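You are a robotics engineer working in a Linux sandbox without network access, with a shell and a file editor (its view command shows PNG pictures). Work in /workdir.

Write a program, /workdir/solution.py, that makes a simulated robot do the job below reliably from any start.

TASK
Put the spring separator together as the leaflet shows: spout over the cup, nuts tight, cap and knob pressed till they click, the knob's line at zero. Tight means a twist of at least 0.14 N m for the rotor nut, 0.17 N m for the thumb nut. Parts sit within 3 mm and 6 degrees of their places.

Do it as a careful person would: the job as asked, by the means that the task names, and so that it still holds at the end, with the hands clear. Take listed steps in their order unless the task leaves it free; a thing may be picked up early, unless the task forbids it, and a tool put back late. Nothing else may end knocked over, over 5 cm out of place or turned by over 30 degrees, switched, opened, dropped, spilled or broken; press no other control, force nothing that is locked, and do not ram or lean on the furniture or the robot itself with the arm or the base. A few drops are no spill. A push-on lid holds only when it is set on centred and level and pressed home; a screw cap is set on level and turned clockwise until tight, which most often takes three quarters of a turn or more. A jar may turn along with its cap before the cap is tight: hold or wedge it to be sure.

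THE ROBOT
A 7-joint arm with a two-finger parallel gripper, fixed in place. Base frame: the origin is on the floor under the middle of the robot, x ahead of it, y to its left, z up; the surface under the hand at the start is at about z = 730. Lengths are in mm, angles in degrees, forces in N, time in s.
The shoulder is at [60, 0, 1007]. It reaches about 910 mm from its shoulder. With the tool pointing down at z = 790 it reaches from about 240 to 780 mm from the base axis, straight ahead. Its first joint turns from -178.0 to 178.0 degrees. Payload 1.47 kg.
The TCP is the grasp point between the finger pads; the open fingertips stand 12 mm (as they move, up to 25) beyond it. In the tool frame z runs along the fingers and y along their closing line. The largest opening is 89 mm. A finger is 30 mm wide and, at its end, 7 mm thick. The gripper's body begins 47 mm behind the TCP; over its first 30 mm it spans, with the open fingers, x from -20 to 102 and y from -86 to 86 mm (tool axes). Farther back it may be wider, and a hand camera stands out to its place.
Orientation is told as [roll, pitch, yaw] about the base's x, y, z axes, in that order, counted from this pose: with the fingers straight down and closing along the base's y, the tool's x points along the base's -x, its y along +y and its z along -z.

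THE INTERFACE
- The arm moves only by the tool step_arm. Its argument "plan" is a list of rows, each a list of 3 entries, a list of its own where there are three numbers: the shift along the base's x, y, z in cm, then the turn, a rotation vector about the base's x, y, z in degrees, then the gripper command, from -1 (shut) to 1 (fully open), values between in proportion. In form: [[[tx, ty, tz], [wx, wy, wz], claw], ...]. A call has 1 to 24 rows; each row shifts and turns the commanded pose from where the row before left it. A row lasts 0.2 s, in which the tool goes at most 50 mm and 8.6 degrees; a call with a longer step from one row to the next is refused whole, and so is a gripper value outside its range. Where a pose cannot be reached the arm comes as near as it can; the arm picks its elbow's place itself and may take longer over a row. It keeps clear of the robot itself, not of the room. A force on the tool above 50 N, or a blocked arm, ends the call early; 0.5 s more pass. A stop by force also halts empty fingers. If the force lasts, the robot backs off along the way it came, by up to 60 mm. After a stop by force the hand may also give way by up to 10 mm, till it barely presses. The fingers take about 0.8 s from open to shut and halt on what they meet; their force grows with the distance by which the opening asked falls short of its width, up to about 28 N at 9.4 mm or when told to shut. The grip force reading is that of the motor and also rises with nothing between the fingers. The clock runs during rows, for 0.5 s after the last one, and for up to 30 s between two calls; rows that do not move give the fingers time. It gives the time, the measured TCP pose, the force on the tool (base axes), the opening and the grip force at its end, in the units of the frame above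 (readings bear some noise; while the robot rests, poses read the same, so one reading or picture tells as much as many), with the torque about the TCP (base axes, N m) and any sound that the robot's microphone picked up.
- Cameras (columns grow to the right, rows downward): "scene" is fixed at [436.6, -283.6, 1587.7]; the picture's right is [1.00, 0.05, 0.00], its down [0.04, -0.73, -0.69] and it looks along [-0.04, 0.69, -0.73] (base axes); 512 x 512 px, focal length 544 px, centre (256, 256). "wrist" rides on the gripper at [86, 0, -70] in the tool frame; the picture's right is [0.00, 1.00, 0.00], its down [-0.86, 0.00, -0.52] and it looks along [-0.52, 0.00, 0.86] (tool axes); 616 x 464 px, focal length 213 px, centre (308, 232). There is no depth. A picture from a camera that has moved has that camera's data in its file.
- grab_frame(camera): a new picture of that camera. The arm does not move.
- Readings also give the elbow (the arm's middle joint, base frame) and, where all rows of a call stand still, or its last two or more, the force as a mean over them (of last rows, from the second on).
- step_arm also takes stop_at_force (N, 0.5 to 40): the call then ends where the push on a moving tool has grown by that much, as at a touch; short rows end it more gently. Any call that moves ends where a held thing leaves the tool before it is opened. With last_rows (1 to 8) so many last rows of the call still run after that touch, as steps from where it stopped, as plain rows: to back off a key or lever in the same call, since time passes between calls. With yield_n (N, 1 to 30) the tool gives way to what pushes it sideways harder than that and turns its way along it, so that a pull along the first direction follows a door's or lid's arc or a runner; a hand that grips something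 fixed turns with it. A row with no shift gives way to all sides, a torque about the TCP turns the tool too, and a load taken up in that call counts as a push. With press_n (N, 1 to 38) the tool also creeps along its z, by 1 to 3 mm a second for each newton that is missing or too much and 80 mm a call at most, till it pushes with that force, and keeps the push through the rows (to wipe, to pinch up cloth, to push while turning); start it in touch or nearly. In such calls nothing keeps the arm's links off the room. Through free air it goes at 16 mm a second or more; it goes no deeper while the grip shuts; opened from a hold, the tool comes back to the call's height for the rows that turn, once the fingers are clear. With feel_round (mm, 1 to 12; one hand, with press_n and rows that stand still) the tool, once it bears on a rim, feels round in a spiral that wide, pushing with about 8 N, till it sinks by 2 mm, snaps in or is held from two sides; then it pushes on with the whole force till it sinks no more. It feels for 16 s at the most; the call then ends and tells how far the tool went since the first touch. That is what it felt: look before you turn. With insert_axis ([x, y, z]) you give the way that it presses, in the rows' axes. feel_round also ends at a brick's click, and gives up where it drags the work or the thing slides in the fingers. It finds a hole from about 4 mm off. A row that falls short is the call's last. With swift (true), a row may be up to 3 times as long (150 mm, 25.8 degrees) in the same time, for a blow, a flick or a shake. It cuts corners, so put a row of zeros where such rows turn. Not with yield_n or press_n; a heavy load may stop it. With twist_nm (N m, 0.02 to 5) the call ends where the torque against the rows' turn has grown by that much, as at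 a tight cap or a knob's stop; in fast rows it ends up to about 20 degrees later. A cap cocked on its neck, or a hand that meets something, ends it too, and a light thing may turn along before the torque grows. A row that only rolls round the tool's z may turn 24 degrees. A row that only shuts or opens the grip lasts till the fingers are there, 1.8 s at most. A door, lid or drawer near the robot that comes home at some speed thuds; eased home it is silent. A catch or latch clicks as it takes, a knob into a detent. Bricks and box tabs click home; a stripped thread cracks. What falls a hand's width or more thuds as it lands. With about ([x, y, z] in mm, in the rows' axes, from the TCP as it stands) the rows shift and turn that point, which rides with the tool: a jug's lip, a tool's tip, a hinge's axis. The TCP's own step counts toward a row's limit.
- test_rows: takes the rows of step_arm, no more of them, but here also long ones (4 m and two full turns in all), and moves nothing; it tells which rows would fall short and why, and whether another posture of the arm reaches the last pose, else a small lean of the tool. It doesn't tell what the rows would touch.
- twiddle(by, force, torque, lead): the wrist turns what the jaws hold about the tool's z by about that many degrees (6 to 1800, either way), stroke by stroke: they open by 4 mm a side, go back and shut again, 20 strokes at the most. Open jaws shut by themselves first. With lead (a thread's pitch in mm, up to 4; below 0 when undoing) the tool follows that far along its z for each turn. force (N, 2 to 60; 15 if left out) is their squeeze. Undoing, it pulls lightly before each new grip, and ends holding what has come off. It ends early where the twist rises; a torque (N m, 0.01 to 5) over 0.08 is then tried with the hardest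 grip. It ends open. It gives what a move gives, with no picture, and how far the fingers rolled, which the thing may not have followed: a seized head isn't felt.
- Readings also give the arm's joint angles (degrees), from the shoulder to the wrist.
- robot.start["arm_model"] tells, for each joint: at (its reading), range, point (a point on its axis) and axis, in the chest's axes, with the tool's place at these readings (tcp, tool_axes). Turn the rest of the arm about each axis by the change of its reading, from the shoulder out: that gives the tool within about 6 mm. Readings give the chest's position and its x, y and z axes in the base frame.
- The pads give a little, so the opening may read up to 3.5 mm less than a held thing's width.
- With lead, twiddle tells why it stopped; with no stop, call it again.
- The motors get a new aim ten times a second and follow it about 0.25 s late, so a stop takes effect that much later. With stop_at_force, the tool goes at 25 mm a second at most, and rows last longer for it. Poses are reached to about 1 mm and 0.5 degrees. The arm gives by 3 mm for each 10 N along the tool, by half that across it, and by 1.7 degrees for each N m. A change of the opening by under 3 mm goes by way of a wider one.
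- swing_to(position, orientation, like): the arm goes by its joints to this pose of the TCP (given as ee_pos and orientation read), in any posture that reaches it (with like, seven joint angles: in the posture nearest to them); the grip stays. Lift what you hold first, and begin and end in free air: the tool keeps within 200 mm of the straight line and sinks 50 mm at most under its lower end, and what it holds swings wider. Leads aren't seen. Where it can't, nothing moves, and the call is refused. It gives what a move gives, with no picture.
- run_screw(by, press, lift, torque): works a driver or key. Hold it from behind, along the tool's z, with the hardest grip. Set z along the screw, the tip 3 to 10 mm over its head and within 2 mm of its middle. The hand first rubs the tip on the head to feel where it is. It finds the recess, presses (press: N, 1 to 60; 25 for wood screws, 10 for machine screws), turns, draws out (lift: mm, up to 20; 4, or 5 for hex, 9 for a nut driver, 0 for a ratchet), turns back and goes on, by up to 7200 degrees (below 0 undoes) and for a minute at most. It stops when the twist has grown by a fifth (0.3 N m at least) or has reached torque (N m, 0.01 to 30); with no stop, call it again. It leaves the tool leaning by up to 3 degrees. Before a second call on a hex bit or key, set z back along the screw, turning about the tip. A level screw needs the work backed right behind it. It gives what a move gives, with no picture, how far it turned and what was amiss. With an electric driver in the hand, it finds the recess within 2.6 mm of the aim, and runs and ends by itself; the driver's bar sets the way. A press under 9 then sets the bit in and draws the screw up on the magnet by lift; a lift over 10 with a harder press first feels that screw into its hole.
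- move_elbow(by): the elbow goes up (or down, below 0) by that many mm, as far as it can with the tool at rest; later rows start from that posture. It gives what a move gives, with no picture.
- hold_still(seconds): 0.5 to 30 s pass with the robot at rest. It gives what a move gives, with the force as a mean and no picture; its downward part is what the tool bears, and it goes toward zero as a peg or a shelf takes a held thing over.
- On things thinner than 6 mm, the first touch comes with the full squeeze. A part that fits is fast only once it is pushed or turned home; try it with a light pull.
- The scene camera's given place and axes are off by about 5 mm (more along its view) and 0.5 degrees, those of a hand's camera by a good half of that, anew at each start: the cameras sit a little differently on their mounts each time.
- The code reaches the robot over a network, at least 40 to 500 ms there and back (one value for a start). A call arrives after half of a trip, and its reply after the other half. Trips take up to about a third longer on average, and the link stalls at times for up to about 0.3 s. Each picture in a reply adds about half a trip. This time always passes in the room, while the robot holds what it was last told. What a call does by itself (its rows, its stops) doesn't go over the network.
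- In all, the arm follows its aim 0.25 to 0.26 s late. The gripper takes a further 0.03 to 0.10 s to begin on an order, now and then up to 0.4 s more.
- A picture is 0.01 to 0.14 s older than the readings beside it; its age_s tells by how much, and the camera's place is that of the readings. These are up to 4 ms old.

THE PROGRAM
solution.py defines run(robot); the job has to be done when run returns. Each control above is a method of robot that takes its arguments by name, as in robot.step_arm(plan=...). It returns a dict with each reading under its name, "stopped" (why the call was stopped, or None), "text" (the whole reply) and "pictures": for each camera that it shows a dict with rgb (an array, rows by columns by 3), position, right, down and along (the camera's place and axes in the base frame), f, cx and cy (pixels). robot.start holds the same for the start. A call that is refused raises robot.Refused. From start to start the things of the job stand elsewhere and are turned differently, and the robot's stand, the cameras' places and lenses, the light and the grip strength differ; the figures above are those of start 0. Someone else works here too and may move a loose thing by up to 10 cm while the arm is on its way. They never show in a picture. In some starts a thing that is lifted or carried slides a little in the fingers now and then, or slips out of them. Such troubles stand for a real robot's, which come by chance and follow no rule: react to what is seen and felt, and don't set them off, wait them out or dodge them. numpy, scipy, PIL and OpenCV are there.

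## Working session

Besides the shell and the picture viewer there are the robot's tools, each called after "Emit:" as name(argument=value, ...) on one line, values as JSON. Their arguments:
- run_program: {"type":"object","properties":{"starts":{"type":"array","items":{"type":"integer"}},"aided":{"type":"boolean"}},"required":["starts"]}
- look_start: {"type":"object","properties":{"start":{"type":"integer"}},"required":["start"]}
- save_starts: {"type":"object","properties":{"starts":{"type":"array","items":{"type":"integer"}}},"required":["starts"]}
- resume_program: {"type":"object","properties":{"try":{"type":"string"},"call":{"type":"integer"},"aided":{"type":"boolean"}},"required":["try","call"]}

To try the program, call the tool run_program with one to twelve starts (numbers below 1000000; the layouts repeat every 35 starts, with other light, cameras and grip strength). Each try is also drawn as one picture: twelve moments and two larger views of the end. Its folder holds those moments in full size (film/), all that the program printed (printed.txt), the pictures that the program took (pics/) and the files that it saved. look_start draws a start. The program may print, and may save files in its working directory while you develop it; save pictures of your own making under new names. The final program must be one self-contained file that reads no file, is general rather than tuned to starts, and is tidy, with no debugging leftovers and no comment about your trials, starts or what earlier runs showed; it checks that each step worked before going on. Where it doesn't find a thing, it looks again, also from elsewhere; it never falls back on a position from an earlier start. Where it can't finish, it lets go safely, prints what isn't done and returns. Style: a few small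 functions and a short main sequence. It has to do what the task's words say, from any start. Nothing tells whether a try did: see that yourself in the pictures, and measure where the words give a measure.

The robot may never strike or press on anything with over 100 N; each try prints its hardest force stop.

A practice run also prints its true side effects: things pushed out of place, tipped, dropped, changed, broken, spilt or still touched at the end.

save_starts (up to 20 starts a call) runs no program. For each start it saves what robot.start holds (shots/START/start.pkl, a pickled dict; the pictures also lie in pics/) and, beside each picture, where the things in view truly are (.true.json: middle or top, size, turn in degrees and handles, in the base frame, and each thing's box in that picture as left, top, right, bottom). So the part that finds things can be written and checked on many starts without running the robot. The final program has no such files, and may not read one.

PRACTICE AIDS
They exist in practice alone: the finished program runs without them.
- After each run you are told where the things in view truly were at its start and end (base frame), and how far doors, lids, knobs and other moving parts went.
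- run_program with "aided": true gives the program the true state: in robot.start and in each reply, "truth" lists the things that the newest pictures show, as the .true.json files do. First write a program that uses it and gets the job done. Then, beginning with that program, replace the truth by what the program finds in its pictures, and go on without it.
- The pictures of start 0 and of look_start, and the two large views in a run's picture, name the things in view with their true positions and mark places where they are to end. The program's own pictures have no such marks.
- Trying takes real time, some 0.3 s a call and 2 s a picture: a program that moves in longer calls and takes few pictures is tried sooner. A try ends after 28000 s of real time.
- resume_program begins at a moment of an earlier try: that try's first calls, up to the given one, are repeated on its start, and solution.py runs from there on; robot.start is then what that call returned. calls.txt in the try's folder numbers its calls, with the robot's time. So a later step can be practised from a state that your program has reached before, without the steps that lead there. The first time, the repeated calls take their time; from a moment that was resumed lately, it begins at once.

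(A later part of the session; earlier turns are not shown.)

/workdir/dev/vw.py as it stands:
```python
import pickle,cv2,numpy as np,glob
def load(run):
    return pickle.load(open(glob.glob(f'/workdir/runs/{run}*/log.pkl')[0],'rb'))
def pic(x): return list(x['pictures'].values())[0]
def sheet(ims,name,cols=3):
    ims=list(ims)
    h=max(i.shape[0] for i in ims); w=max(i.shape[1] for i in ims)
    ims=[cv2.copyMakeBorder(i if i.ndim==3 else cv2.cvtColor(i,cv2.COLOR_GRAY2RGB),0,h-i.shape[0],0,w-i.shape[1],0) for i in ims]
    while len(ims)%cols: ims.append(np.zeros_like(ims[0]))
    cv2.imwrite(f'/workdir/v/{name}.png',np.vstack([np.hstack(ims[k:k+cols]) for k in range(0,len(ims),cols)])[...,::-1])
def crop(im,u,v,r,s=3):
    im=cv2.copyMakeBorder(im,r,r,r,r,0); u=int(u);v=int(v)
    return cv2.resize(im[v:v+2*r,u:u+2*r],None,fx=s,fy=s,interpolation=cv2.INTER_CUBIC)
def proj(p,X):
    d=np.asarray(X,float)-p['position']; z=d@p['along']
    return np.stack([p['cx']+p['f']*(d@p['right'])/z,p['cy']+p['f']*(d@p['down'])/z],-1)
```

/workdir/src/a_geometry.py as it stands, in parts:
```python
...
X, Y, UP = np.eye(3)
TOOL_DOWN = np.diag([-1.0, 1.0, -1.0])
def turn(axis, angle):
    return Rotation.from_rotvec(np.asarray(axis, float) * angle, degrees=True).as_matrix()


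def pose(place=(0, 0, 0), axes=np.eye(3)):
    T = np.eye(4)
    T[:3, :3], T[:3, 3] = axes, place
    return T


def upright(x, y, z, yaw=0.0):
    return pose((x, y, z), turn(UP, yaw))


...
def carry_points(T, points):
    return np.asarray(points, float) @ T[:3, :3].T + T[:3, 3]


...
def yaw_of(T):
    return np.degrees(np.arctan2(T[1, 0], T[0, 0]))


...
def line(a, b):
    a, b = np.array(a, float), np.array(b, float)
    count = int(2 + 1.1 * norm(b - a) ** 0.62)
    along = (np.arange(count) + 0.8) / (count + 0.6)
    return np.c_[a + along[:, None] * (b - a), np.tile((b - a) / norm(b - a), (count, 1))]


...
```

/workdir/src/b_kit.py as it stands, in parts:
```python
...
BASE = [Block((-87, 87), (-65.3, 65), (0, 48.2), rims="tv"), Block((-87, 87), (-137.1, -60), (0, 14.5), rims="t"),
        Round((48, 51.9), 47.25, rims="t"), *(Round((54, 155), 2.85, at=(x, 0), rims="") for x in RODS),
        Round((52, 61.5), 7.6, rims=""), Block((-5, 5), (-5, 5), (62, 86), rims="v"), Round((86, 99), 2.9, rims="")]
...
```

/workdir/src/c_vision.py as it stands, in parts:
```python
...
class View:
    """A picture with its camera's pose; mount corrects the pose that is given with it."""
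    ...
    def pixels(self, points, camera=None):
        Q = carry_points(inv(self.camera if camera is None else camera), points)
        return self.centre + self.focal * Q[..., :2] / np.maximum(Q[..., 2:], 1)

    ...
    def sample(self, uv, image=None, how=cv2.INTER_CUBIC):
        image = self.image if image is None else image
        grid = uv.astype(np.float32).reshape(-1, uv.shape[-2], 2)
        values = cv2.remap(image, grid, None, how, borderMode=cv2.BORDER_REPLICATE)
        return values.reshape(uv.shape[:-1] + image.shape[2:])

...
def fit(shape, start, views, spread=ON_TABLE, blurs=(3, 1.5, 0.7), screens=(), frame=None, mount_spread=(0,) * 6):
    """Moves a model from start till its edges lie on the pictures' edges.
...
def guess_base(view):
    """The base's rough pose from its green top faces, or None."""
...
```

```bash
cd /workdir && cat src/c_vision.py src/e_arm.py
```

```text
# ---------------------------------------------------------------- seeing

CAMERA_IN_TOOL = pose((86.37, 0, -69.93), np.array([[0, 1, 0], [-0.85584, 0, -0.51724], [-0.51724, 0, 0.85584]]).T)
ON_TABLE = (6, 6, 0, 0, 0, 8)


class View:
    """A picture with its camera's pose; mount corrects the pose that is given with it."""

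    def __init__(self, picture, mount=np.eye(4), gap=None):
        axes = Rotation.from_matrix(np.c_[picture["right"], picture["down"], picture["along"]]).as_matrix()
        self.given = pose(picture["position"], axes)
        self.camera, self.tool = self.given @ mount, self.given @ inv(CAMERA_IN_TOOL)
        self.focal, self.centre = picture["f"], np.array([picture["cx"], picture["cy"]]) - 0.5
        self.image = picture["rgb"].astype(np.float32)
        self.free = np.zeros(self.image.shape[:2], np.uint8)
        self.free[3:-3, 3:-3] = 1
        if gap is not None:
            self.blank_hand(gap / 2, mount)

    def blank_hand(self, half, mount):
        tip = fingertip(2 * half)
        self.free[388:] = 0
        for side in (-1, 1):
            for x, y, z in ((15.7, (half - 0.7, half + 8.5), (tip - 38, tip)), (17, (half, half + 17), (-30, tip - 19)),
                            (15, (half + 8, half + 30), (-50, tip - 42))):
                corners = [(a, side * b, c) for a in (-x, x) for b in y for c in z]
                outline = self.pixels(corners, CAMERA_IN_TOOL @ mount)
                cv2.fillConvexPoly(self.free, cv2.convexHull(outline.round().astype(np.int32)), 0)

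    def pixels(self, points, camera=None):
        Q = carry_points(inv(self.camera if camera is None else camera), points)
        return self.centre + self.focal * Q[..., :2] / np.maximum(Q[..., 2:], 1)

    def on_level(self, uv, z):
        ray = self.camera[:3, :3] @ np.r_[(uv - self.centre) / self.focal, 1]
        return self.camera[:3, 3] + ray * (z - self.camera[2, 3]) / ray[2]

    def sees(self, uv):
        return self.sample(uv, self.free, cv2.INTER_NEAREST) > 0

    def sample(self, uv, image=None, how=cv2.INTER_CUBIC):
        image = self.image if image is None else image
        grid = uv.astype(np.float32).reshape(-1, uv.shape[-2], 2)
        values = cv2.remap(image, grid, None, how, borderMode=cv2.BORDER_REPLICATE)
        return values.reshape(uv.shape[:-1] + image.shape[2:])

    def steps_across(self, uv, normals, width):
        """Along each normal: where the colour changes fastest, and how strongly (0 to 1)."""
        offsets = np.arange(-width - 1, width + 1.01, 0.5)
        tangents = normals[:, ::-1] * [1, -1]
        profile = sum(self.sample((uv + k * tangents)[:, None] + offsets[:, None] * normals[:, None])
                      for k in (-1, 0, 1)) / 3
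        slope = norm(profile[:, 2:] - profile[:, :-2], axis=2) / (profile[:, 1:-1].mean(2) + 40)
        a, b, c = slope[:, :-2], slope[:, 1:-1], slope[:, 2:]
        peak = (b > a) & (b >= c)
        places = offsets[2:-2] + peak * 0.25 * (a - c) / np.minimum(a - 2 * b + c, -1e-9)
        return places, peak * b ** 2 / (b ** 2 + 0.01) * (0.5 + 0.5 * b / (b + 0.3))


def visible_edges(shape, T, view, camera, screens=()):
    """The model's edge points that this view shows, with their normals in the picture."""
    eye = (inv(T) @ camera)[:3, 3]
    edges = edges_of(shape, eye)
    edges = edges[view.sees(view.pixels(carry_points(T, edges[:, :3]), camera))]
    for other, U in [(shape, T), *screens]:
        edges = edges[~hidden_by(other, carry_points(inv(U) @ T, edges[:, :3]), (inv(U) @ camera)[:3, 3])]
    uv, ahead = (view.pixels(carry_points(T, edges[:, :3] + k * edges[:, 3:]), camera) for k in (0, 0.1))
    return edges[:, :3], (ahead - uv)[:, ::-1] * [1, -1] / (norm(ahead - uv, axis=1)[:, None] + 1e-9)


@dataclass
class Fit:
    pose: np.ndarray
    score: float
    points: int
    mount: np.ndarray


def fit(shape, start, views, spread=ON_TABLE, blurs=(3, 1.5, 0.7), screens=(), frame=None, mount_spread=(0,) * 6):
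    """Moves a model from start till its edges lie on the pictures' edges.

    spread is how far it may be off along and about the axes of frame (its own, if none is given),
    mount_spread the same for the camera on its mount; blurs are the match widths in pixels.
    """
    frame = start if frame is None else frame
    spread = np.r_[spread, mount_spread].astype(float)
    free, state = np.flatnonzero(spread), np.zeros(12)

    def poses(s):
        return frame @ nudge(s[:6]) @ inv(frame) @ start, nudge(s[6:])

    def project(s):
        T, mount = poses(s)
        return [view.pixels(carry_points(T, P), view.camera @ mount) for view, P, _ in seen]

    for blur in blurs:
        T, mount = poses(state)
        seen = [(view, *visible_edges(shape, T, view, view.camera @ mount, screens)) for view in views]
        seen = [entry for entry in seen if len(entry[1])]
        if not seen:
            return Fit(T, 0.0, 0, mount)
        uv, normals = project(state), np.vstack([entry[2] for entry in seen])
        places, strength = map(np.vstack, zip(*(view.steps_across(at, n, np.ceil(2 + 2 * blur))
                                                for (view, _, n), at in zip(seen, uv))))
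        slopes = np.stack([((np.vstack(project(state + 0.02 * e)) - np.vstack(uv)) * normals).sum(1) / 0.02
                           for e in np.eye(12)[free]], 1)
        step = np.zeros(len(free))
        for _ in range(12):
            match = strength * np.exp(-0.5 * ((places - (slopes @ step)[:, None]) / blur) ** 2)
            total = match.sum(1)
            weight, target = total / (total + 0.25) / blur ** 2, (match * places).sum(1) / (total + 1e-9)
            step = np.linalg.solve(slopes.T @ (slopes * weight[:, None]) + np.diag(spread[free] ** -2),
                                   slopes.T @ (weight * target) - state[free] / spread[free] ** 2)
        state[free] += step
    T, mount = poses(state)
    return Fit(T, match.max(1).mean(), len(match), mount)


def guess_base(view):
    """The base's rough pose from its green top faces, or None."""
    logs = np.log(cv2.GaussianBlur(view.image, (0, 0), 0.8) + 8)
    red, green, blue = (logs - np.median(logs[view.free > 0], axis=0)).transpose(2, 0, 1)
    teal = ((green - red > 0.13) & (blue - green < 0.75 * (green - red)) & (blue > red)).astype(np.uint8) & view.free
    count, _, stats, centres = cv2.connectedComponentsWithStats(cv2.dilate(teal, np.ones((3, 3))))
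    x, y = np.mgrid[-80:81:16, -130:61:14].reshape(2, -1)
    faces = np.c_[x, y, np.where(y > -65, 48, 14)]
    green_at = faces[(np.hypot(x, y) > 52) & (np.hypot(x, y + 104) > 34)]
    outside = np.vstack(Block((-96, 96), (-146, 74), (0, 20), rims="t").lines)[:, :3]
    other_at = np.vstack([faces[np.hypot(x, y) < 42], outside])
    shifts = np.mgrid[-60:61:5, -60:61:5, 0:1].reshape(3, -1).T
    best = (0.45, None)
    for blob in 1 + np.argsort(-stats[1:, cv2.CC_STAT_AREA])[:2]:
        middle = view.on_level(centres[blob], TABLE_Z + 30)
        for yaw in range(0, 360, 5):
            T = upright(*(middle + 36 * unit(yaw + 90))[:2], TABLE_Z, yaw)
            on, off = (view.sample(view.pixels(shifts[:, None] + carry_points(T, P)), teal, cv2.INTER_NEAREST).mean(1)
                       for P in (green_at, other_at))
            k = (on - off).argmax()
            best = max(best, (on[k] - off[k], pose(shifts[k]) @ T), key=lambda entry: entry[0])
    return best[1]


def fingertip(gap):
    """How far the fingertips stand beyond the TCP at this opening."""
    return np.interp(gap, (0, 20, 36, 53, 71, 89), (24.5, 24.7, 24, 22, 18.2, 12))


# ---------------------------------------------------------------- the arm

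FULL_GAP = 89.2
MAX_TWIST = 150


class Arm:
    def __init__(self, robot):
        self.robot, self.claw, self.mount = robot, 1.0, np.eye(4)
        self.take(robot.start)
        model = robot.start["arm_model"]
        joints = np.array(model["point"])
        self.shoulder = np.array(robot.start["chest position"]) + joints[1]
        self.span = norm(joints[3] - joints[1]) + norm(joints[5] - joints[3])
        hand, along = np.array(model["tcp"]) - joints[5], np.array(model["axis"][6])
        self.hand_length, self.wrist_offset = abs(hand @ along), norm(np.cross(hand, along))

    def take(self, reading):
        self.reading, self.gap = reading, reading["finger_gap"]
        axes = Rotation.from_euler("xyz", reading["orientation"], degrees=True).as_matrix()
        self.tool = pose(reading["ee_pos"], axes @ TOOL_DOWN)
        return reading

    def look(self):
        view = View(self.robot.grab_frame(camera="wrist")["pictures"]["wrist"], self.mount, self.gap)
        self.tool = view.tool
        return view

    def bearing(self, place):
        return np.degrees(np.arctan2(*(place - self.shoulder)[1::-1]))

    def twist(self, T):
        return wrap(yaw_of(T) - self.bearing(T[:3, 3]))

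    def slack(self, T):
        """How much farther the arm could stretch at this pose."""
        flange = T[:3, 3] - self.hand_length * T[:3, 2] - self.shoulder
        return self.span - np.hypot(flange @ T[:3, 2], norm(np.cross(flange, T[:3, 2])) - self.wrist_offset)

    def reaches(self, T, margin=8):
        return margin < self.slack(T) < 440 and abs(self.twist(T)) < MAX_TWIST

    def drawn_in(self, T):
        while self.slack(T) < 6:
            T = pose(-3 * unit(self.bearing(T[:3, 3]))) @ T
        return T

    def pointing_at(self, point, distance, twist=0, lean=0):
        """A pose from which the tool points at a spot, leaning outward as far as the reach needs."""
        bearing = self.bearing(point)
        for lean in range(lean, 61, 4):
            axes = turn(unit(bearing - 90), lean) @ tool_pose(point, bearing + twist)[:3, :3]
            T = pose(point - distance * axes[:, 2], axes)
            if self.slack(T) > 15:
                break
        return self.drawn_in(T)

    def arc(self, A, B):
        """Poses from A to B that swing round the shoulder and never wind the wrist past its stop."""
        def polar(T):
            yaw = yaw_of(T)
            lean = Rotation.from_matrix(turn(UP, -yaw - 180) @ T[:3, :3] @ TOOL_DOWN).as_rotvec(degrees=True)
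            return np.r_[self.bearing(T[:3, 3]), norm((T[:3, 3] - self.shoulder)[:2]), T[2, 3], self.twist(T), lean]

        a, b = polar(A), polar(B)
        path = []
        for bearing, radius, z, twist, *lean in np.linspace(a, b, 13):
            place = np.r_[(self.shoulder + radius * unit(bearing))[:2], z]
            path.append(self.drawn_in(pose(place, turn(UP, bearing + twist + 180) @ turn(lean, 1) @ TOOL_DOWN)))
        return path

    def step(self, rows, **options):
        """Runs rows of (shift in mm, rotation vector), in as many calls as it takes."""
        plan = [[[float(v) / 10 for v in shift], [float(v) for v in spin], self.claw] for shift, spin in rows]
        for first in range(0, len(plan), 24):
            if self.take(self.robot.step_arm(plan=plan[first:first + 24], **options))["stopped"]:
                break
        return self.reading

    def follow(self, path, speed=150, settle=2, **options):
        """Goes through the poses at up to speed (mm/s), easing in and out of each leg."""
        rows, last = [], self.tool
        for T in path:
            shift, spin = T[:3, 3] - last[:3, 3], rotation_between(last, T)
            count = max(1, int(np.ceil(max(norm(shift) / (0.2 * speed), norm(spin) / 8.3))))
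            rows += [(shift / count, spin / count)] * count
            last = T
        return self.step(rows + [(np.zeros(3), np.zeros(3))] * settle, **options)

    def open_to(self, gap, rows=3):
        self.claw = float(np.clip(2 * gap / FULL_GAP - 1, -1, 1))
        return self.step([(np.zeros(3), np.zeros(3))] * rows)

    def unwind(self):
        """Brings the elbow back over the shoulder, if it has wandered to the side."""
        if abs(self.reading["joint angles"][2]) > 40:
            like = [self.bearing(self.tool[:3, 3]), 25, 0, 95, 0, 60, -self.twist(self.tool)]
            self.take(self.robot.swing_to(position=self.reading["ee_pos"], orientation=self.reading["orientation"],
                                          like=[float(angle) for angle in like]))
```

```bash
cd /workdir && cat dev/e4.py dev/rec.py dev/lib.py; for d in runs/007*; do echo $d; cat $d/dbg.txt | cut -c1-220 | grep -E 'guess|calib'; done
```

```text
def main(robot):
    arm=Arm(robot)
    T=guess_base(View(robot.start['pictures']['scene']))
    def go(G):
        z=max(arm.tool[2,3],G[2,3],925)
        arm.follow(arm.arc(raised(arm.tool,z-arm.tool[2,3]),raised(G,z-G[2,3]))+[G],speed=220); return arm.look()
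    v=go(arm.pointing_at(T[:3,3]+UP*30,230,lean=16))
    T2=guess_base(v); dbg('guess',T[:2,3],yaw_of(T),None if T2 is None else (T2[:2,3],yaw_of(T2)))
    f=fit(BASE,T if T2 is None else T2,[v],blurs=(6,3,1.5,.7)); dbg(f.score); T=f.pose
    V=[v]
    for tw in (135,45,-45,-135):
        V.append(go(arm.pointing_at(carry_points(T,(0,-30,40)),165,tw)))
    for x,y in ((0,-220),(-280,-200),(-280,20),(260,40),(260,-190)):
        V.append(go(arm.pointing_at(carry_points(T,(x,y,0)),215,lean=16)))
    for n in (5,10):
        f=fit(BASE,T,V[:n],spread=(8,8,2,0,0,3),mount_spread=(2.5,2.5,2.5,.4,.4,.4),blurs=(5,3,1.5,.7,.7))
        dbg('calib',f.pose[:3,3],yaw_of(f.pose),f.score,f.mount[:3,3],rotation_between(np.eye(4),f.mount),'d',norm((f.pose[:3,3]-arm.shoulder)[:2]))
    _pickle.dump((f.pose,f.mount),open('calib.pkl','wb'))
run=recorded(main)


# ---- development recorder
import pickle as _pickle, time as _time, traceback as _tb, builtins as _bi
_LOG = []
_OUT = open('dbg.txt', 'w')
def dbg(*a):
    _OUT.write(' '.join(str(np.round(x, 2).tolist()) if isinstance(x, (np.ndarray, float)) else str(x) for x in a) + '\n'); _OUT.flush()
class Rec:
    def __init__(s, robot):
        s.robot, s.start, s.Refused, s.n, s.pics = robot, robot.start, robot.Refused, 0, 0
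        s.truth = robot.start.get('truth')
    def __getattr__(s, name):
        def call(**kw):
            r = getattr(s.robot, name)(**kw); s.n += 1
            e = {k: v for k, v in r.items() if k != 'pictures'}
            e.update(call=name, n=s.n, args=kw)
            if r.get('pictures'):
                s.pics += 1; p = list(r['pictures'].values())[0]
                e['pic'] = {**p, 'rgb': cv2.imencode('.png', p['rgb'], [cv2.IMWRITE_PNG_COMPRESSION, 1])[1]}
                s.truth = r.get('truth')
                dbg(f'   #{s.n} picture')
            elif name != 'test_rows':
                known = ('time_s','ee_pos','orientation','contact_force','mean force','wrist_torque','finger_gap','grasp_force','joint angles','elbow','joints allow','chest')
                extra = ' | '.join(l for l in r['text'].split('\n') if not l.startswith(known))
                o = {k: (v if not isinstance(v, float) else round(v, 2)) for k, v in kw.items() if k not in ('plan', 'position', 'orientation', 'like')}
                dbg(f"   #{s.n} {name if name != 'step_arm' else len(kw['plan'])} {o or ''} t{r['time_s']} p{r['ee_pos']} F{r.get('mean force', r['contact_force'])} M{r['wrist_torque']} g{r['finger_gap']}/{r['grasp_force']} j3={r['joint angles'][2]:.0f} {extra}")
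            _LOG.append(e)
            return r
        return call
def recorded(main):
    def run(robot):
        t = _time.time()
        try:
            main(Rec(robot))
        except Exception:
            print(_tb.format_exc()[-1500:])
        _pickle.dump(_LOG, open('rec.pkl', 'wb'))
        dbg('real', _time.time() - t, 'cpu', _time.process_time())
    return run
import glob,pickle,json,sys
exec(''.join(open(f).read() for f in sorted(glob.glob('/workdir/src/*.py'))))
from vw import sheet,crop,load,pic
def truth(i):
    t={}
    for c in ['scene','wrist']:
        for x in json.load(open(f'/workdir/shots/{i%35}/pics/000_{c}.true.json'))['things']: t[(x['name'],tuple(x['centre']))]=x
    return list(t.values())
def overlay(view,items,s=1,screens=()):
    im=cv2.resize(view.image.astype(np.uint8),None,fx=s,fy=s,interpolation=cv2.INTER_CUBIC)
    for sh,T in items:
        P,n=visible_edges(sh,T,view,view.camera,screens)
        for p in view.pixels(carry_points(T,P)): cv2.circle(im,tuple(((p+.5)*s*16-8).astype(int)),int(8*max(1,s*.5)),(0,255,0),-1,cv2.LINE_AA,4)
    return im
runs/007_start11
guess [536.19, 538.46] -45.0 (array([542.11288255, 518.53377305]), np.float64(-45.00000000000002))
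calib [544.42, 523.78, 728.62] -44.86 0.61 [-1.58, -5.48, 0.77] [-0.18, 0.01, 0.11] d 713.44
calib [544.47, 523.74, 728.83] -44.96 0.59 [-1.28, -4.46, 0.18] [0.0, -0.08, 0.21] d 713.45
runs/007_start12
guess [698.27, 191.2] -90.0 (array([707.70914936, 177.17832468]), np.float64(-90.00000000000001))
calib [704.92, 184.58, 729.22] -89.8 0.6 [-0.38, -1.35, 1.65] [-0.15, 0.03, -0.13] d 670.82
calib [704.93, 184.52, 729.98] -89.93 0.57 [0.09, -0.57, 0.76] [-0.08, -0.1, -0.02] d 670.81
runs/007_start16
guess [605.21, 170.41] -90.0 (array([606.91673867, 184.57627897]), np.float64(-90.00000000000001))
calib [605.08, 185.57, 728.07] -89.85 0.64 [0.06, -0.21, 0.28] [-0.07, 0.12, 0.32] d 575.83
calib [605.08, 185.53, 729.32] -90.06 0.61 [0.24, 0.91, -1.0] [0.02, 0.05, 0.48] d 575.82
runs/007_start19
guess [509.46, 360.52] -45.0 (array([508.69104064, 357.30943391]), np.float64(-45.00000000000002))
calib [508.82, 347.19, 730.49] -45.07 0.51 [0.6, 0.84, 2.44] [-0.07, 0.2, 0.19] d 567.42
calib [508.82, 347.21, 730.53] -44.94 0.49 [0.57, 1.19, 2.18] [-0.0, 0.22, 0.1] d 567.43
runs/007_start2
guess [472.36, 595.98] -45.0 (array([468.85401073, 595.71687304]), np.float64(-45.00000000000002))
calib [474.3, 594.19, 729.07] -45.25 0.4 [4.47, -0.2, -0.8] [0.0, -0.3, 0.46] d 724.36
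calib [474.13, 594.25, 729.83] -44.94 0.39 [3.92, 1.06, -1.74] [0.19, -0.12, 0.16] d 724.32
runs/007_start21
guess [382.33, 536.48] -45.0 (array([404.06953469, 521.94311542]), np.float64(-45.00000000000002))
calib [402.8, 524.43, 729.88] -44.55 0.59 [-0.61, -0.76, -1.4] [0.2, 0.12, 0.06] d 626.61
calib [402.96, 524.26, 729.42] -44.96 0.57 [-0.26, -0.77, -1.13] [0.25, -0.03, 0.42] d 626.56
runs/007_start25
guess [519.63, 526.13] -45.0 (array([544.1425525 , 523.55823504]), np.float64(-45.00000000000002))
calib [544.05, 522.68, 728.88] -44.74 0.62 [-0.02, -1.96, -2.13] [-0.05, 0.11, -0.12] d 712.33
calib [544.41, 523.11, 729.15] -44.96 0.6 [-0.25, -3.07, -2.62] [-0.16, 0.08, 0.15] d 712.88
runs/007_start26
guess [472.65, 517.3] -45.0 (array([475.24295012, 524.68261994]), np.float64(-45.00000000000002))
calib [473.22, 523.34, 730.16] -45.34 0.51 [1.68, -0.08, 2.57] [-0.02, -0.08, 0.3] d 666.87
calib [473.12, 523.44, 729.87] -44.97 0.49 [1.25, 0.13, 2.56] [0.04, 0.07, 0.01] d 666.88
runs/007_start30
guess [552.77, 523.52] -45.0 (array([542.89786167, 525.31259223]), np.float64(-45.00000000000002))
calib [544.6, 524.23, 731.8] -44.56 0.46 [-1.04, -4.28, -1.87] [-0.11, 0.49, -0.39] d 713.82
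calib [543.32, 522.22, 731.87] -44.95 0.45 [0.37, -1.47, -1.68] [-0.06, 0.16, 0.02] d 711.47
runs/007_start31
guess [396.21, 581.29] -45.0 (array([409.45631829, 601.25709674]), np.float64(-45.00000000000002))
calib [402.3, 594.17, 730.14] -44.7 0.58 [-1.48, 0.3, -0.19] [-0.2, 0.31, 0.0] d 685.76
calib [402.37, 594.12, 730.11] -44.95 0.56 [-1.05, 1.0, -0.64] [-0.07, 0.17, 0.17] d 685.76
runs/007_start34
guess [467.75, 524.09] -45.0 (array([470.20185009, 521.16623739]), np.float64(-45.00000000000002))
calib [474.25, 522.4, 728.98] -45.63 0.61 [-0.65, -2.03, -2.26] [-0.13, 0.21, 0.42] d 666.57
calib [474.01, 522.61, 729.61] -45.01 0.59 [-1.12, -1.16, -2.97] [-0.02, 0.41, -0.15] d 666.59
runs/007_start5
guess [513.19, 555.02] -45.0 (array([514.3355599 , 560.79451274]), np.float64(-45.00000000000002))
calib [509.37, 558.29, 729.41] -45.17 0.61 [3.23, 0.73, 3.27] [0.24, 0.06, 0.24] d 716.58
calib [509.29, 558.36, 729.76] -44.92 0.59 [3.2, 0.99, 2.93] [0.27, 0.1, 0.0] d 716.59
```

View /workdir/start0/pics/000_scene.png

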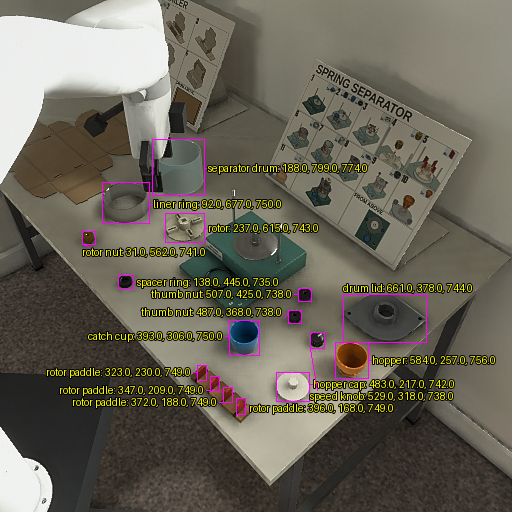

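```bash
cd /workdir && cat dev/vw.py && ls v | head -80 && ls runs && ls runs/007_start11 runs/007_start11/pics | head -50; cat shots/0/pics/000_scene.true.json | head -c 1500
```

```text
import pickle,cv2,numpy as np,glob
def load(run):
    return pickle.load(open(glob.glob(f'/workdir/runs/{run}*/log.pkl')[0],'rb'))
def pic(x): return list(x['pictures'].values())[0]
def sheet(ims,name,cols=3):
    ims=list(ims)
    h=max(i.shape[0] for i in ims); w=max(i.shape[1] for i in ims)
    ims=[cv2.copyMakeBorder(i if i.ndim==3 else cv2.cvtColor(i,cv2.COLOR_GRAY2RGB),0,h-i.shape[0],0,w-i.shape[1],0) for i in ims]
    while len(ims)%cols: ims.append(np.zeros_like(ims[0]))
    cv2.imwrite(f'/workdir/v/{name}.png',np.vstack([np.hstack(ims[k:k+cols]) for k in range(0,len(ims),cols)])[...,::-1])
def crop(im,u,v,r,s=3):
    im=cv2.copyMakeBorder(im,r,r,r,r,0); u=int(u);v=int(v)
    return cv2.resize(im[v:v+2*r,u:u+2*r],None,fx=s,fy=s,interpolation=cv2.INTER_CUBIC)
def proj(p,X):
    d=np.asarray(X,float)-p['position']; z=d@p['along']
    return np.stack([p['cx']+p['f']*(d@p['right'])/z,p['cy']+p['f']*(d@p['down'])/z],-1)
a.png
b.png
leaf0.png
sc0.png
sc12.png
sc18.png
sc6.png
003_start1
004_start0
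005_start0
006_start0
007_start11
007_start12
007_start16
007_start19
007_start2
007_start21
007_start25
007_start26
007_start30
007_start31
007_start34
007_start5
runs/007_start11:
calib.pkl
calls.txt
dbg.txt
film
film.png
pics
printed.txt
rec.pkl
solution.py

runs/007_start11/pics:
000_scene.json
000_scene.png
000_wrist.json
000_wrist.png
004_wrist.json
004_wrist.png
008_wrist.json
008_wrist.png
011_wrist.json
011_wrist.png
013_wrist.json
013_wrist.png
016_wrist.json
016_wrist.png
020_wrist.json
020_wrist.png
023_wrist.json
023_wrist.png
025_wrist.json
025_wrist.png
028_wrist.json
028_wrist.png
030_wrist.json
030_wrist.png
{"time_s": 0.0, "things": [{"name": "spacer ring", "centre": [138.0, 445.0, 735.0], "size": [27.0, 27.0, 10.0], "yaw": -168.0, "tilt": 0, "foot_top_z": [730.0, 740.0], "box": [118, 275, 133, 288]}, {"name": "rotor", "centre": [237.0, 615.0, 743.0], "size": [88.0, 88.0, 26.0], "yaw": -148.0, "tilt": 0, "foot_top_z": [730.0, 756.0], "box": [165, 213, 204, 242]}, {"name": "rotor paddle", "centre": [323.0, 230.0, 749.0], "size": [18.0, 4.0, 28.0], "yaw": 50.0, "tilt": 0, "foot_top_z": [735.0, 763.0], "box": [197, 365, 206, 380]}, {"name": "rotor paddle", "centre": [347.0, 209.0, 749.0], "size": [18.0, 4.0, 28.0], "yaw": 50.0, "tilt": 0, "foot_top_z": [735.0, 763.0], "box": [210, 376, 219, 391]}, {"name": "rotor paddle", "centre": [372.0, 188.0, 749.0], "size": [18.0, 4.0, 28.0], "yaw": 50.0, "tilt": 0, "foot_top_z": [735.0, 763.0], "box": [223, 387, 232, 402]}, {"name": "rotor paddle", "centre": [396.0, 168.0, 749.0], "size": [18.0, 4.0, 28.0], "yaw": 50.0, "tilt": 0, "foot_top_z": [735.0, 763.0], "box": [236, 398, 245, 414]}, {"name": "liner ring", "centre": [92.0, 677.0, 750.0], "size": [100.0, 100.0, 40.0], "yaw": 150.0, "tilt": 0, "foot_top_z": [730.0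, 770.0], "box": [102, 182, 149, 223]}, {"name": "catch cup", "centre": [393.0, 306.0, 750.0], "size": [53.0, 53.0, 40.0], "yaw": 94.0, "tilt": 0, "foot_top_z": [730.0, 770.0], "box": [229, 320, 259, 355]}, {"name": "separator drum", "centre": [188.0, 799.0, 774.0], "size": [108.0, 151.0, 88.0], "yaw": -128.0, "tilt": 0, "foot_to
```

```bash
cd /workdir && cat >> dev/lib.py <<'EOF'
def rec(run):
    L=pickle.load(open(glob.glob(f'/workdir/runs/{run}*/rec.pkl')[0],'rb'))
    for e in L:
        if 'pic' in e: e['pic']['rgb']=cv2.imdecode(e['pic']['rgb'],1)
    return L
def views_of(L,mount=np.eye(4)):
    V=[];gap=89.
    for e in L:
        gap=e.get('finger_gap',gap)
        if 'pic' in e:
            v=View(e['pic'],mount,gap if e['args']['camera']=='wrist' else None); v.n=e['n']; v.truth=e.get('truth'); V.append(v)
    return V
EOF
cd dev && python3 -c "
from lib import *
L=rec('007_start2/'[:-1]+'/../007_start2')
" 2>&1 | tail -1; python3 - <<'EOF'
import sys; sys.path.insert(0,'/workdir/dev')
from lib import *
L=pickle.load(open('/workdir/runs/007_start2/rec.pkl','rb'))
ims=[cv2.imdecode(e['pic']['rgb'],1) for e in L if 'pic' in e]
sheet([ims[0]]+ims[5:],'a',3)
EOF
```

```text
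(no output)
```

View /workdir/v/a.png

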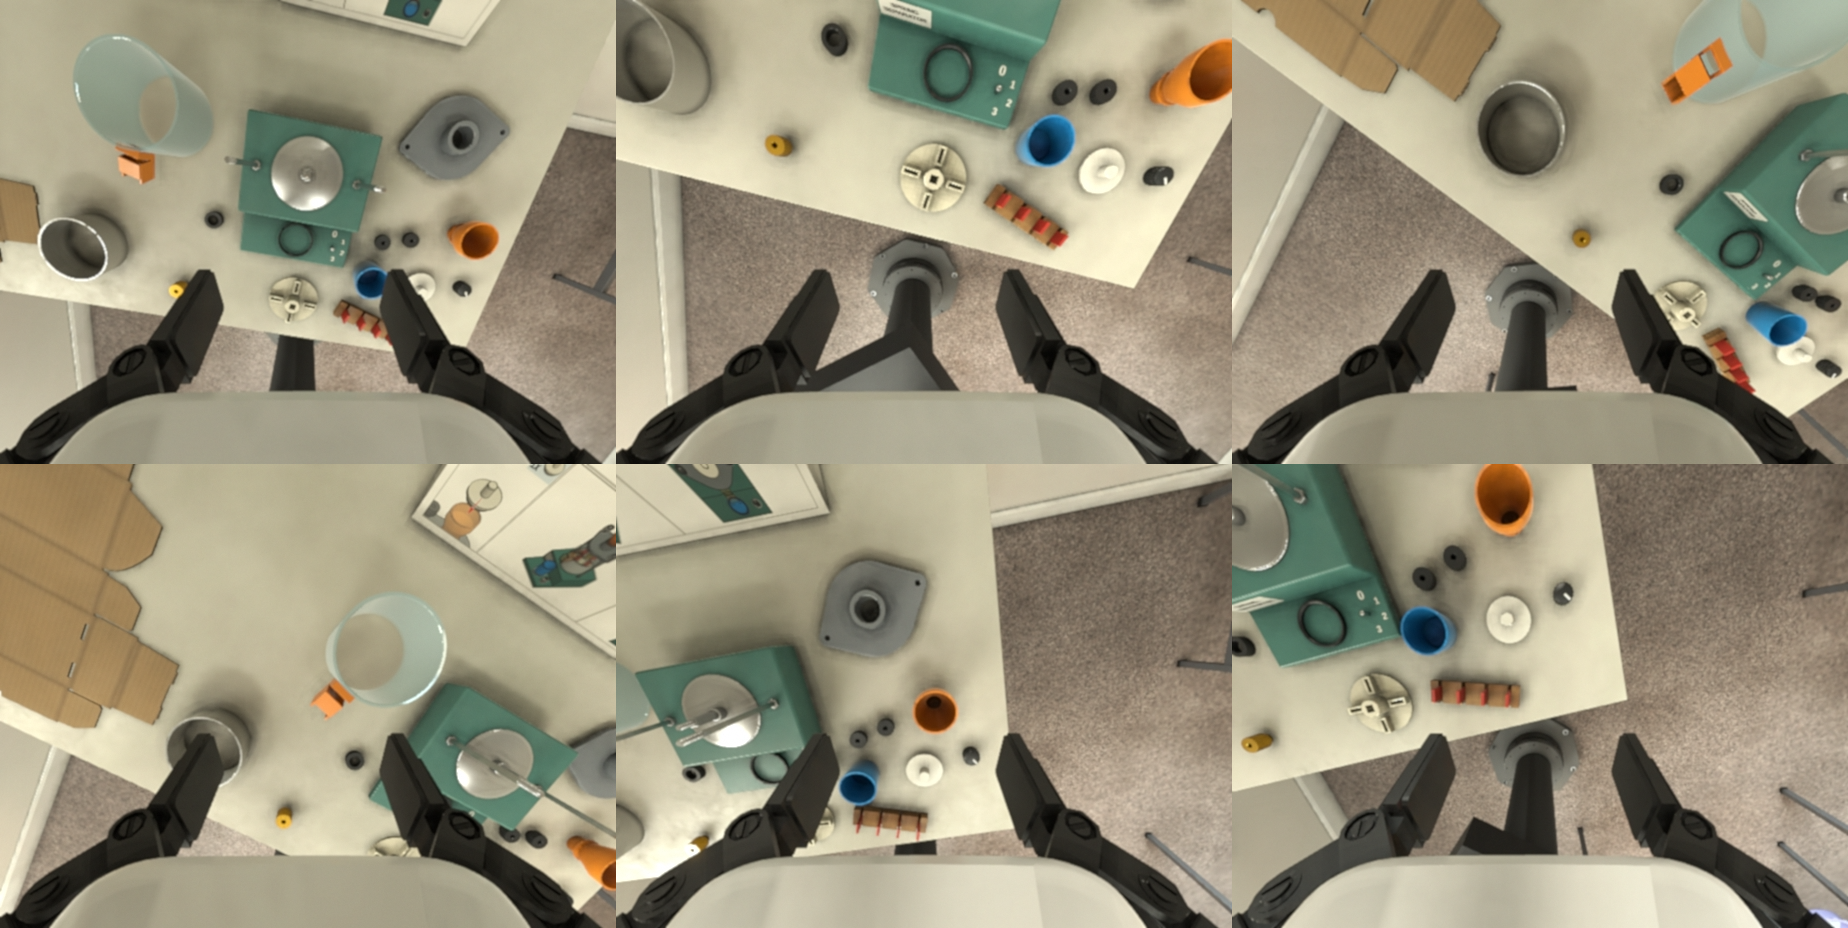

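```bash
cd /workdir/dev && cat t1.py; python3 - <<'EOF'
from lib import *
import time
out={}
for i in range(35):
    s=pickle.load(open(f'/workdir/shots/{i}/start.pkl','rb'))
    v=View(s['pictures']['scene'])
    T=guess_base(v)
    if T is None: print(i,None); continue
    f=fit(BASE,T,[v],blurs=(5,3,1.5,.7))
    p=f.pose[:3,3]; yaw=round(yaw_of(f.pose)/45)*45
    q=turn(UP,-yaw)@p
    u=round((q[1]-5)/50)*50+5; w=round((q[0]-15)/50)*50+15
    B=upright(*(turn(UP,yaw)@[w,u,0])[:2],730,yaw); out[i]=B
    print(i,yaw,round(q[0]),round(q[1]),w,u,round(f.score,2),'d',round(norm(B[:2,3]-[60,0])),end=' | ')
pickle.dump(out,open('bases.pkl','wb'))
EOF
```

```text
from lib import *
import time
D={};out=[];B={}
for i in range(35):
    s=pickle.load(open(f'../shots/{i}/start.pkl','rb')); v=View(s['pictures']['scene']); t=time.time()
    T=guess_base(v)
    if T is None: print(i,None); continue
    f=fit(BASE,T,[v],blurs=(4,2,1)); B[i]=f.pose
    print(i,f.pose[:2,3].round(),round(yaw_of(f.pose)),'d',round(np.hypot(f.pose[0,3]-60,f.pose[1,3])),'rel',round(yaw_of(f.pose)+90-np.degrees(np.arctan2(f.pose[1,3],f.pose[0,3]-60))),'%.2f'%f.score,round(apart(T,f.pose)),round(wrap(yaw_of(T)-yaw_of(f.pose))),end=' | ' if i%2 else '\n')
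    for x in truth(i): D.setdefault(x['name'],[]).append(carry_points(inv(f.pose),x['centre']))
print(time.time()-t); sys.exit()
pickle.dump(B,open('bases.pkl','wb'))
im=np.full((800,1200,3),255,np.uint8)
cv2.rectangle(im,(600-87,350-65),(600+87,350+137),(0,128,100),2)
for k,(n,v) in enumerate(D.items()):
    v=np.array(v); print(n,v.min(0)[:2].round(),v.max(0)[:2].round())
l=load('006')
for i in (9,12,14,19):
    v=View(pic(l[i]),nudge([-2.76,1.24,1.8,-.07,-.53,.05]),l[i]['state']['finger_gap']); out.append((np.clip(v.image*1.5,0,255)*np.where(v.free[...,None],1,[1,.5,.5])+np.where(v.free[...,None],0,[0,0,90])).astype(np.uint8)[200:])
sheet(out,'a',2)
0 -45 -85 640 -85 655 0.58 d 626 | 1 -45 -37 664 -35 655 0.47 d 617 | 2 -45 -95 761 -85 755 0.55 d 724 | 3 -45 107 597 115 605 0.52 d 567 | 4 -45 -129 652 -135 655 0.51 d 638 | 5 -45 -19 762 -35 755 0.64 d 717 | 6 -45 -27 668 -35 655 0.67 d 617 | 7 -45 -75 654 -85 655 0.59 d 626 | 8 -45 -150 653 -135 655 0.56 d 638 | 9 -45 -185 665 -185 655 0.62 d 653 | 10 -45 7 748 15 755 0.62 d 713 | 11 -45 7 760 15 755 0.65 d 713 | 12 -90 -197 704 -185 705 0.66 d 671 | 13 -45 -185 671 -185 655 0.48 d 653 | 14 -45 -132 618 -135 605 0.58 d 590 | 15 -45 -37 648 -35 655 0.62 d 617 | 16 -90 -174 603 -185 605 0.51 d 576 | 17 -45 -44 663 -35 655 0.58 d 617 | 18 -45 2 656 15 655 0.44 d 613 | 19 -45 107 610 115 605 0.59 d 567 | 20 -45 -145 604 -135 605 0.54 d 590 | 21 -45 -98 651 -85 655 0.49 d 626 | 22 -45 -192 651 -185 655 0.57 d 653 | 23 -45 -32 695 -35 705 0.55 d 667 | 24 -45 -86 603 -85 605 0.67 d 577 | 25 -45 7 743 15 755 0.59 d 713 | 26 -45 -23 708 -35 705 0.6 d 667 | 27 -45 -184 652 -185 655 0.61 d 653 | 28 -45 -148 609 -135 605 0.6 d 590 | 29 -45 -136 648 -135 655 0.58 d 638 | 30 -45 12 762 15 755 0.54 d 713 | 31 -45 -134 698 -135 705 0.6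 d 686 | 32 -45 -137 674 -135 655 0.58 d 638 | 33 -45 19 754 15 755 0.67 d 713 | 34 -45 -38 709 -35 705 0.51 d 667 | 
```

```bash
cd /workdir/dev && python3 - <<'EOF'
from lib import *
L=load('006')
print(len(L))
for k,x in enumerate(L):
    if isinstance(x,dict) and x.get('pictures'):
        print(k,list(x['pictures']),end=' ')
EOF
cat explore2.py explore3.py | head -80
```

```text
53
0 ['scene'] 1 ['scene'] 2 ['scene'] 3 ['scene'] 4 ['scene'] 5 ['scene'] 6 ['scene'] 7 ['scene'] 8 ['scene'] 9 ['wrist'] 10 ['wrist'] 11 ['wrist'] 12 ['wrist'] 13 ['wrist'] 14 ['wrist'] 15 ['wrist'] 16 ['wrist'] 17 ['wrist'] 18 ['wrist'] 19 ['wrist'] 20 ['wrist'] 21 ['wrist'] 22 ['wrist'] 23 ['wrist'] 24 ['wrist'] 25 ['wrist'] 26 ['wrist'] 27 ['wrist'] 28 ['wrist'] 29 ['wrist'] 30 ['wrist'] 31 ['wrist'] 32 ['wrist'] 33 ['wrist'] 34 ['wrist'] 35 ['wrist'] 36 ['wrist'] 37 ['wrist'] 38 ['wrist'] 39 ['wrist'] 40 ['wrist'] 41 ['wrist'] 42 ['wrist'] 43 ['wrist'] 44 ['wrist'] 45 ['wrist'] 46 ['wrist'] 47 ['wrist'] 48 ['wrist'] 49 ['wrist'] 50 ['wrist'] 51 ['wrist'] 52 ['wrist'] def run(robot):
    m=A(robot)
    a=45
    u=np.array([np.cos(np.radians(a)),np.sin(np.radians(a)),0]); v=np.array([-u[1],u[0],0])
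    B=np.array([390,526,0.])
    m.go(B+Z*980,yaw(20)); m.shot('b')
    for s,y in ((-120,25),(0,35),(110,40)):
        m.go(B+u*125+v*s+Z*850+Z*70,yaw(y,-20)); m.shot('leaf')
        m.go(B+u*170+v*s+Z*940,yaw(y,-40)); m.shot('leaf')
    m.go(B+Z*960,yaw(0))
    for y in (0,-45,-90,-135,-180,-225,-270):
        m.go(B+Z*920,yaw(y)); m.shot('base')
    K=B-u*105-v*45
    m.go(K+Z*920,yaw(-225))
    m.go(K+Z*920,yaw(-45))
    m.go(K+Z*780,yaw(-45)); m.shot('knobseat')
    m.go(K+Z*780,yaw(20)); m.shot('knobseat')
    m.go(B-u*130+Z*800,yaw(20,-20)); m.shot('front')
    m.go(B-u*130+Z*920,yaw(20))
    for n,c,h in [('spacer',(138,445),740),('nut',(31,562),752),('liner',(92,677),770),('drum',(170,720),830),('rotor',(237,615),756),('cup',(393,306),770),('pad',(360,200),763),('cap',(483,217),754),('hopper',(584,257),782),('knob',(529,318),747),('lid',(661,378),759),('tn',(487,368),746)]:
        y=az(c)-30
        m.go([*c,h+60 if n=='drum' else 880],yaw(y,-10 if n=='drum' else 0)); m.shot(n)
        m.go([*c,h+18],yaw(y,-10 if n=='drum' else 0)); m.shot(n)
        if n!='drum':
            d=np.array([np.cos(np.radians(y)),np.sin(np.radians(y)),0])
            m.go(np.array([*c,h+35])+d*10,yaw(y,-30)); m.shot(n)
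        m.go([*c,890],yaw(y,-10 if n=='drum' else 0))
    m.save()
def run(robot):
    m=A(robot)
    cam=robot.start['pictures']['scene']
    P=cam['position']+cam['along']*480+cam['down']*60
    for h in (3,93,-87):
        m.swing(tool(P,h)); m.hold(1)
        for g in (1,-.3,-1):
            m.go(m.T,g=g,still=5); m.shot(f'hand{h} {g}','scene')
    for g in (-1,-.8,-.6,-.4,-.2,0,.2,.4,.6,.8,1):
        m.go(m.T,g=g,still=5); m.shot(f'grip {g}'); print(g,m.r['finger_gap'],m.r['grasp_force'])
    u=unit(45); v=unit(135); B=np.array([390,526,0.])
    m.swing(tool(B+UP*960,55))
    def vis(T,tag):
        m.go(T); e=m.err(T); t=m.r['time_s']; m.hold(); e2=m.err(T); m.hold(); print(tag,*e,*e2,*m.err(T),m.r['joint angles'],t); m.shot(tag)
    for h in (45,90,135,180,135,45,0,-45,-90):
        vis(tool(B+UP*915,h),'base')
    m.swing(tool(B+UP*960,45))
    vis(tool(B+UP*940-u*80,45,30),'base')
    vis(tool(B+UP*900-u*110,45,30),'base')
    vis(tool(B+UP*900,45),'base')
    vis(tool(B+UP*850,45),'spindle')
    vis(tool(B+UP*850,85),'spindle')
    vis(tool(B+UP*850,5),'spindle')
    vis(tool(B+UP*900,45),'base')
    vis(tool(B+UP*900-u*60,45),'base')
    vis(tool(B+UP*810-u*80,45),'spindle')
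    K=B-u*95-v*50
    vis(tool(K+UP*810,45),'knob')
    vis(tool(K+UP*775,0),'knob')
    vis(tool(K+UP*775-u*15,-45),'knob')
    vis(tool(K+UP*780-u*25+v*30,-45,25),'knob')
    vis(tool(K+UP*800,-45),'knob')
    vis(tool(K+UP*780,-100),'knob')
    vis(tool(K+UP*900,-100),'base')
    vis(tool(K+UP*900,0),'base')
    for p,pit in (([170,700,880],20),([175,730,880],35),([185,790,850],45),([170,700,880],20)):
        vis(tool(p,81,pit),'drum')
    m.swing(tool([600,350,950],33,10))
    for p,pit in (([640,365,850],15),([655,375,790],15),([610,350,790],30)):
        vis(tool(p,33,pit),'lid')
    for d in (780,800,820,840,860,880):
        for pit in (20,30,40,50,60):
            T=tool(np.array([60,0,800])+unit(33)*d,33,pit); q=m.kin.ik(T)
            r=robot.test_rows(plan=[[list((T[:3,3]-m.T[:3,3])/10),list(Rot.from_matrix(T[:3,:3]@m.T[:3,:3].T).as_rotvec(degrees=True)),1]])
            print(d,pit,None if q is None else q.round(),r['text'][:110].replace('\n',' '))
    m.save()
    print('.'*6000)
```

```bash
cd /workdir/dev && python3 - <<'EOF'
from lib import *
L=load('006')
ims=[]
for k in (3,4,5,6,7,8):
    x=L[k]; v=View(pic(x)); s=x['state']
    axes=Rotation.from_euler("xyz", s["orientation"], degrees=True).as_matrix()
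    T=pose(s['ee_pos'],axes@TOOL_DOWN)
    # rectify onto the tool plane x=+-15 facing the camera
    eye=(inv(T)@v.camera)[:3,3]; x0=15*np.sign(eye[0])
    z,y=np.mgrid[-75:35:0.2,-95:95:0.2]
    P=np.stack([0*y+x0,y,z],-1)
    im=v.sample(v.pixels(carry_points(T,P)))
    im=(255*(np.clip(im,0,255)/255)**0.5).astype(np.uint8).copy()
    for g in range(-90,91,10): cv2.line(im,(int((g+95)*5),0),(int((g+95)*5),8),(255,0,0),1)
    for g in range(-70,31,10): cv2.line(im,(0,int((g+75)*5)),(950,int((g+75)*5)),(255,0,0) if g==0 else (90,160,255),1)
    print(k,eye.round(),s['finger_gap']); ims.append(im)
sheet(ims[:3]+ims[4:5],'a',2)
EOF
```

```text
3 [-286.    2. -390.] 89.1
4 [-286.    2. -390.] 31.0
5 [-286.    2. -390.] 0.1
6 [ 287.   -1. -390.] 88.6
7 [ 287.   -1. -390.] 31.8
8 [ 287.   -1. -390.] 0.0
```

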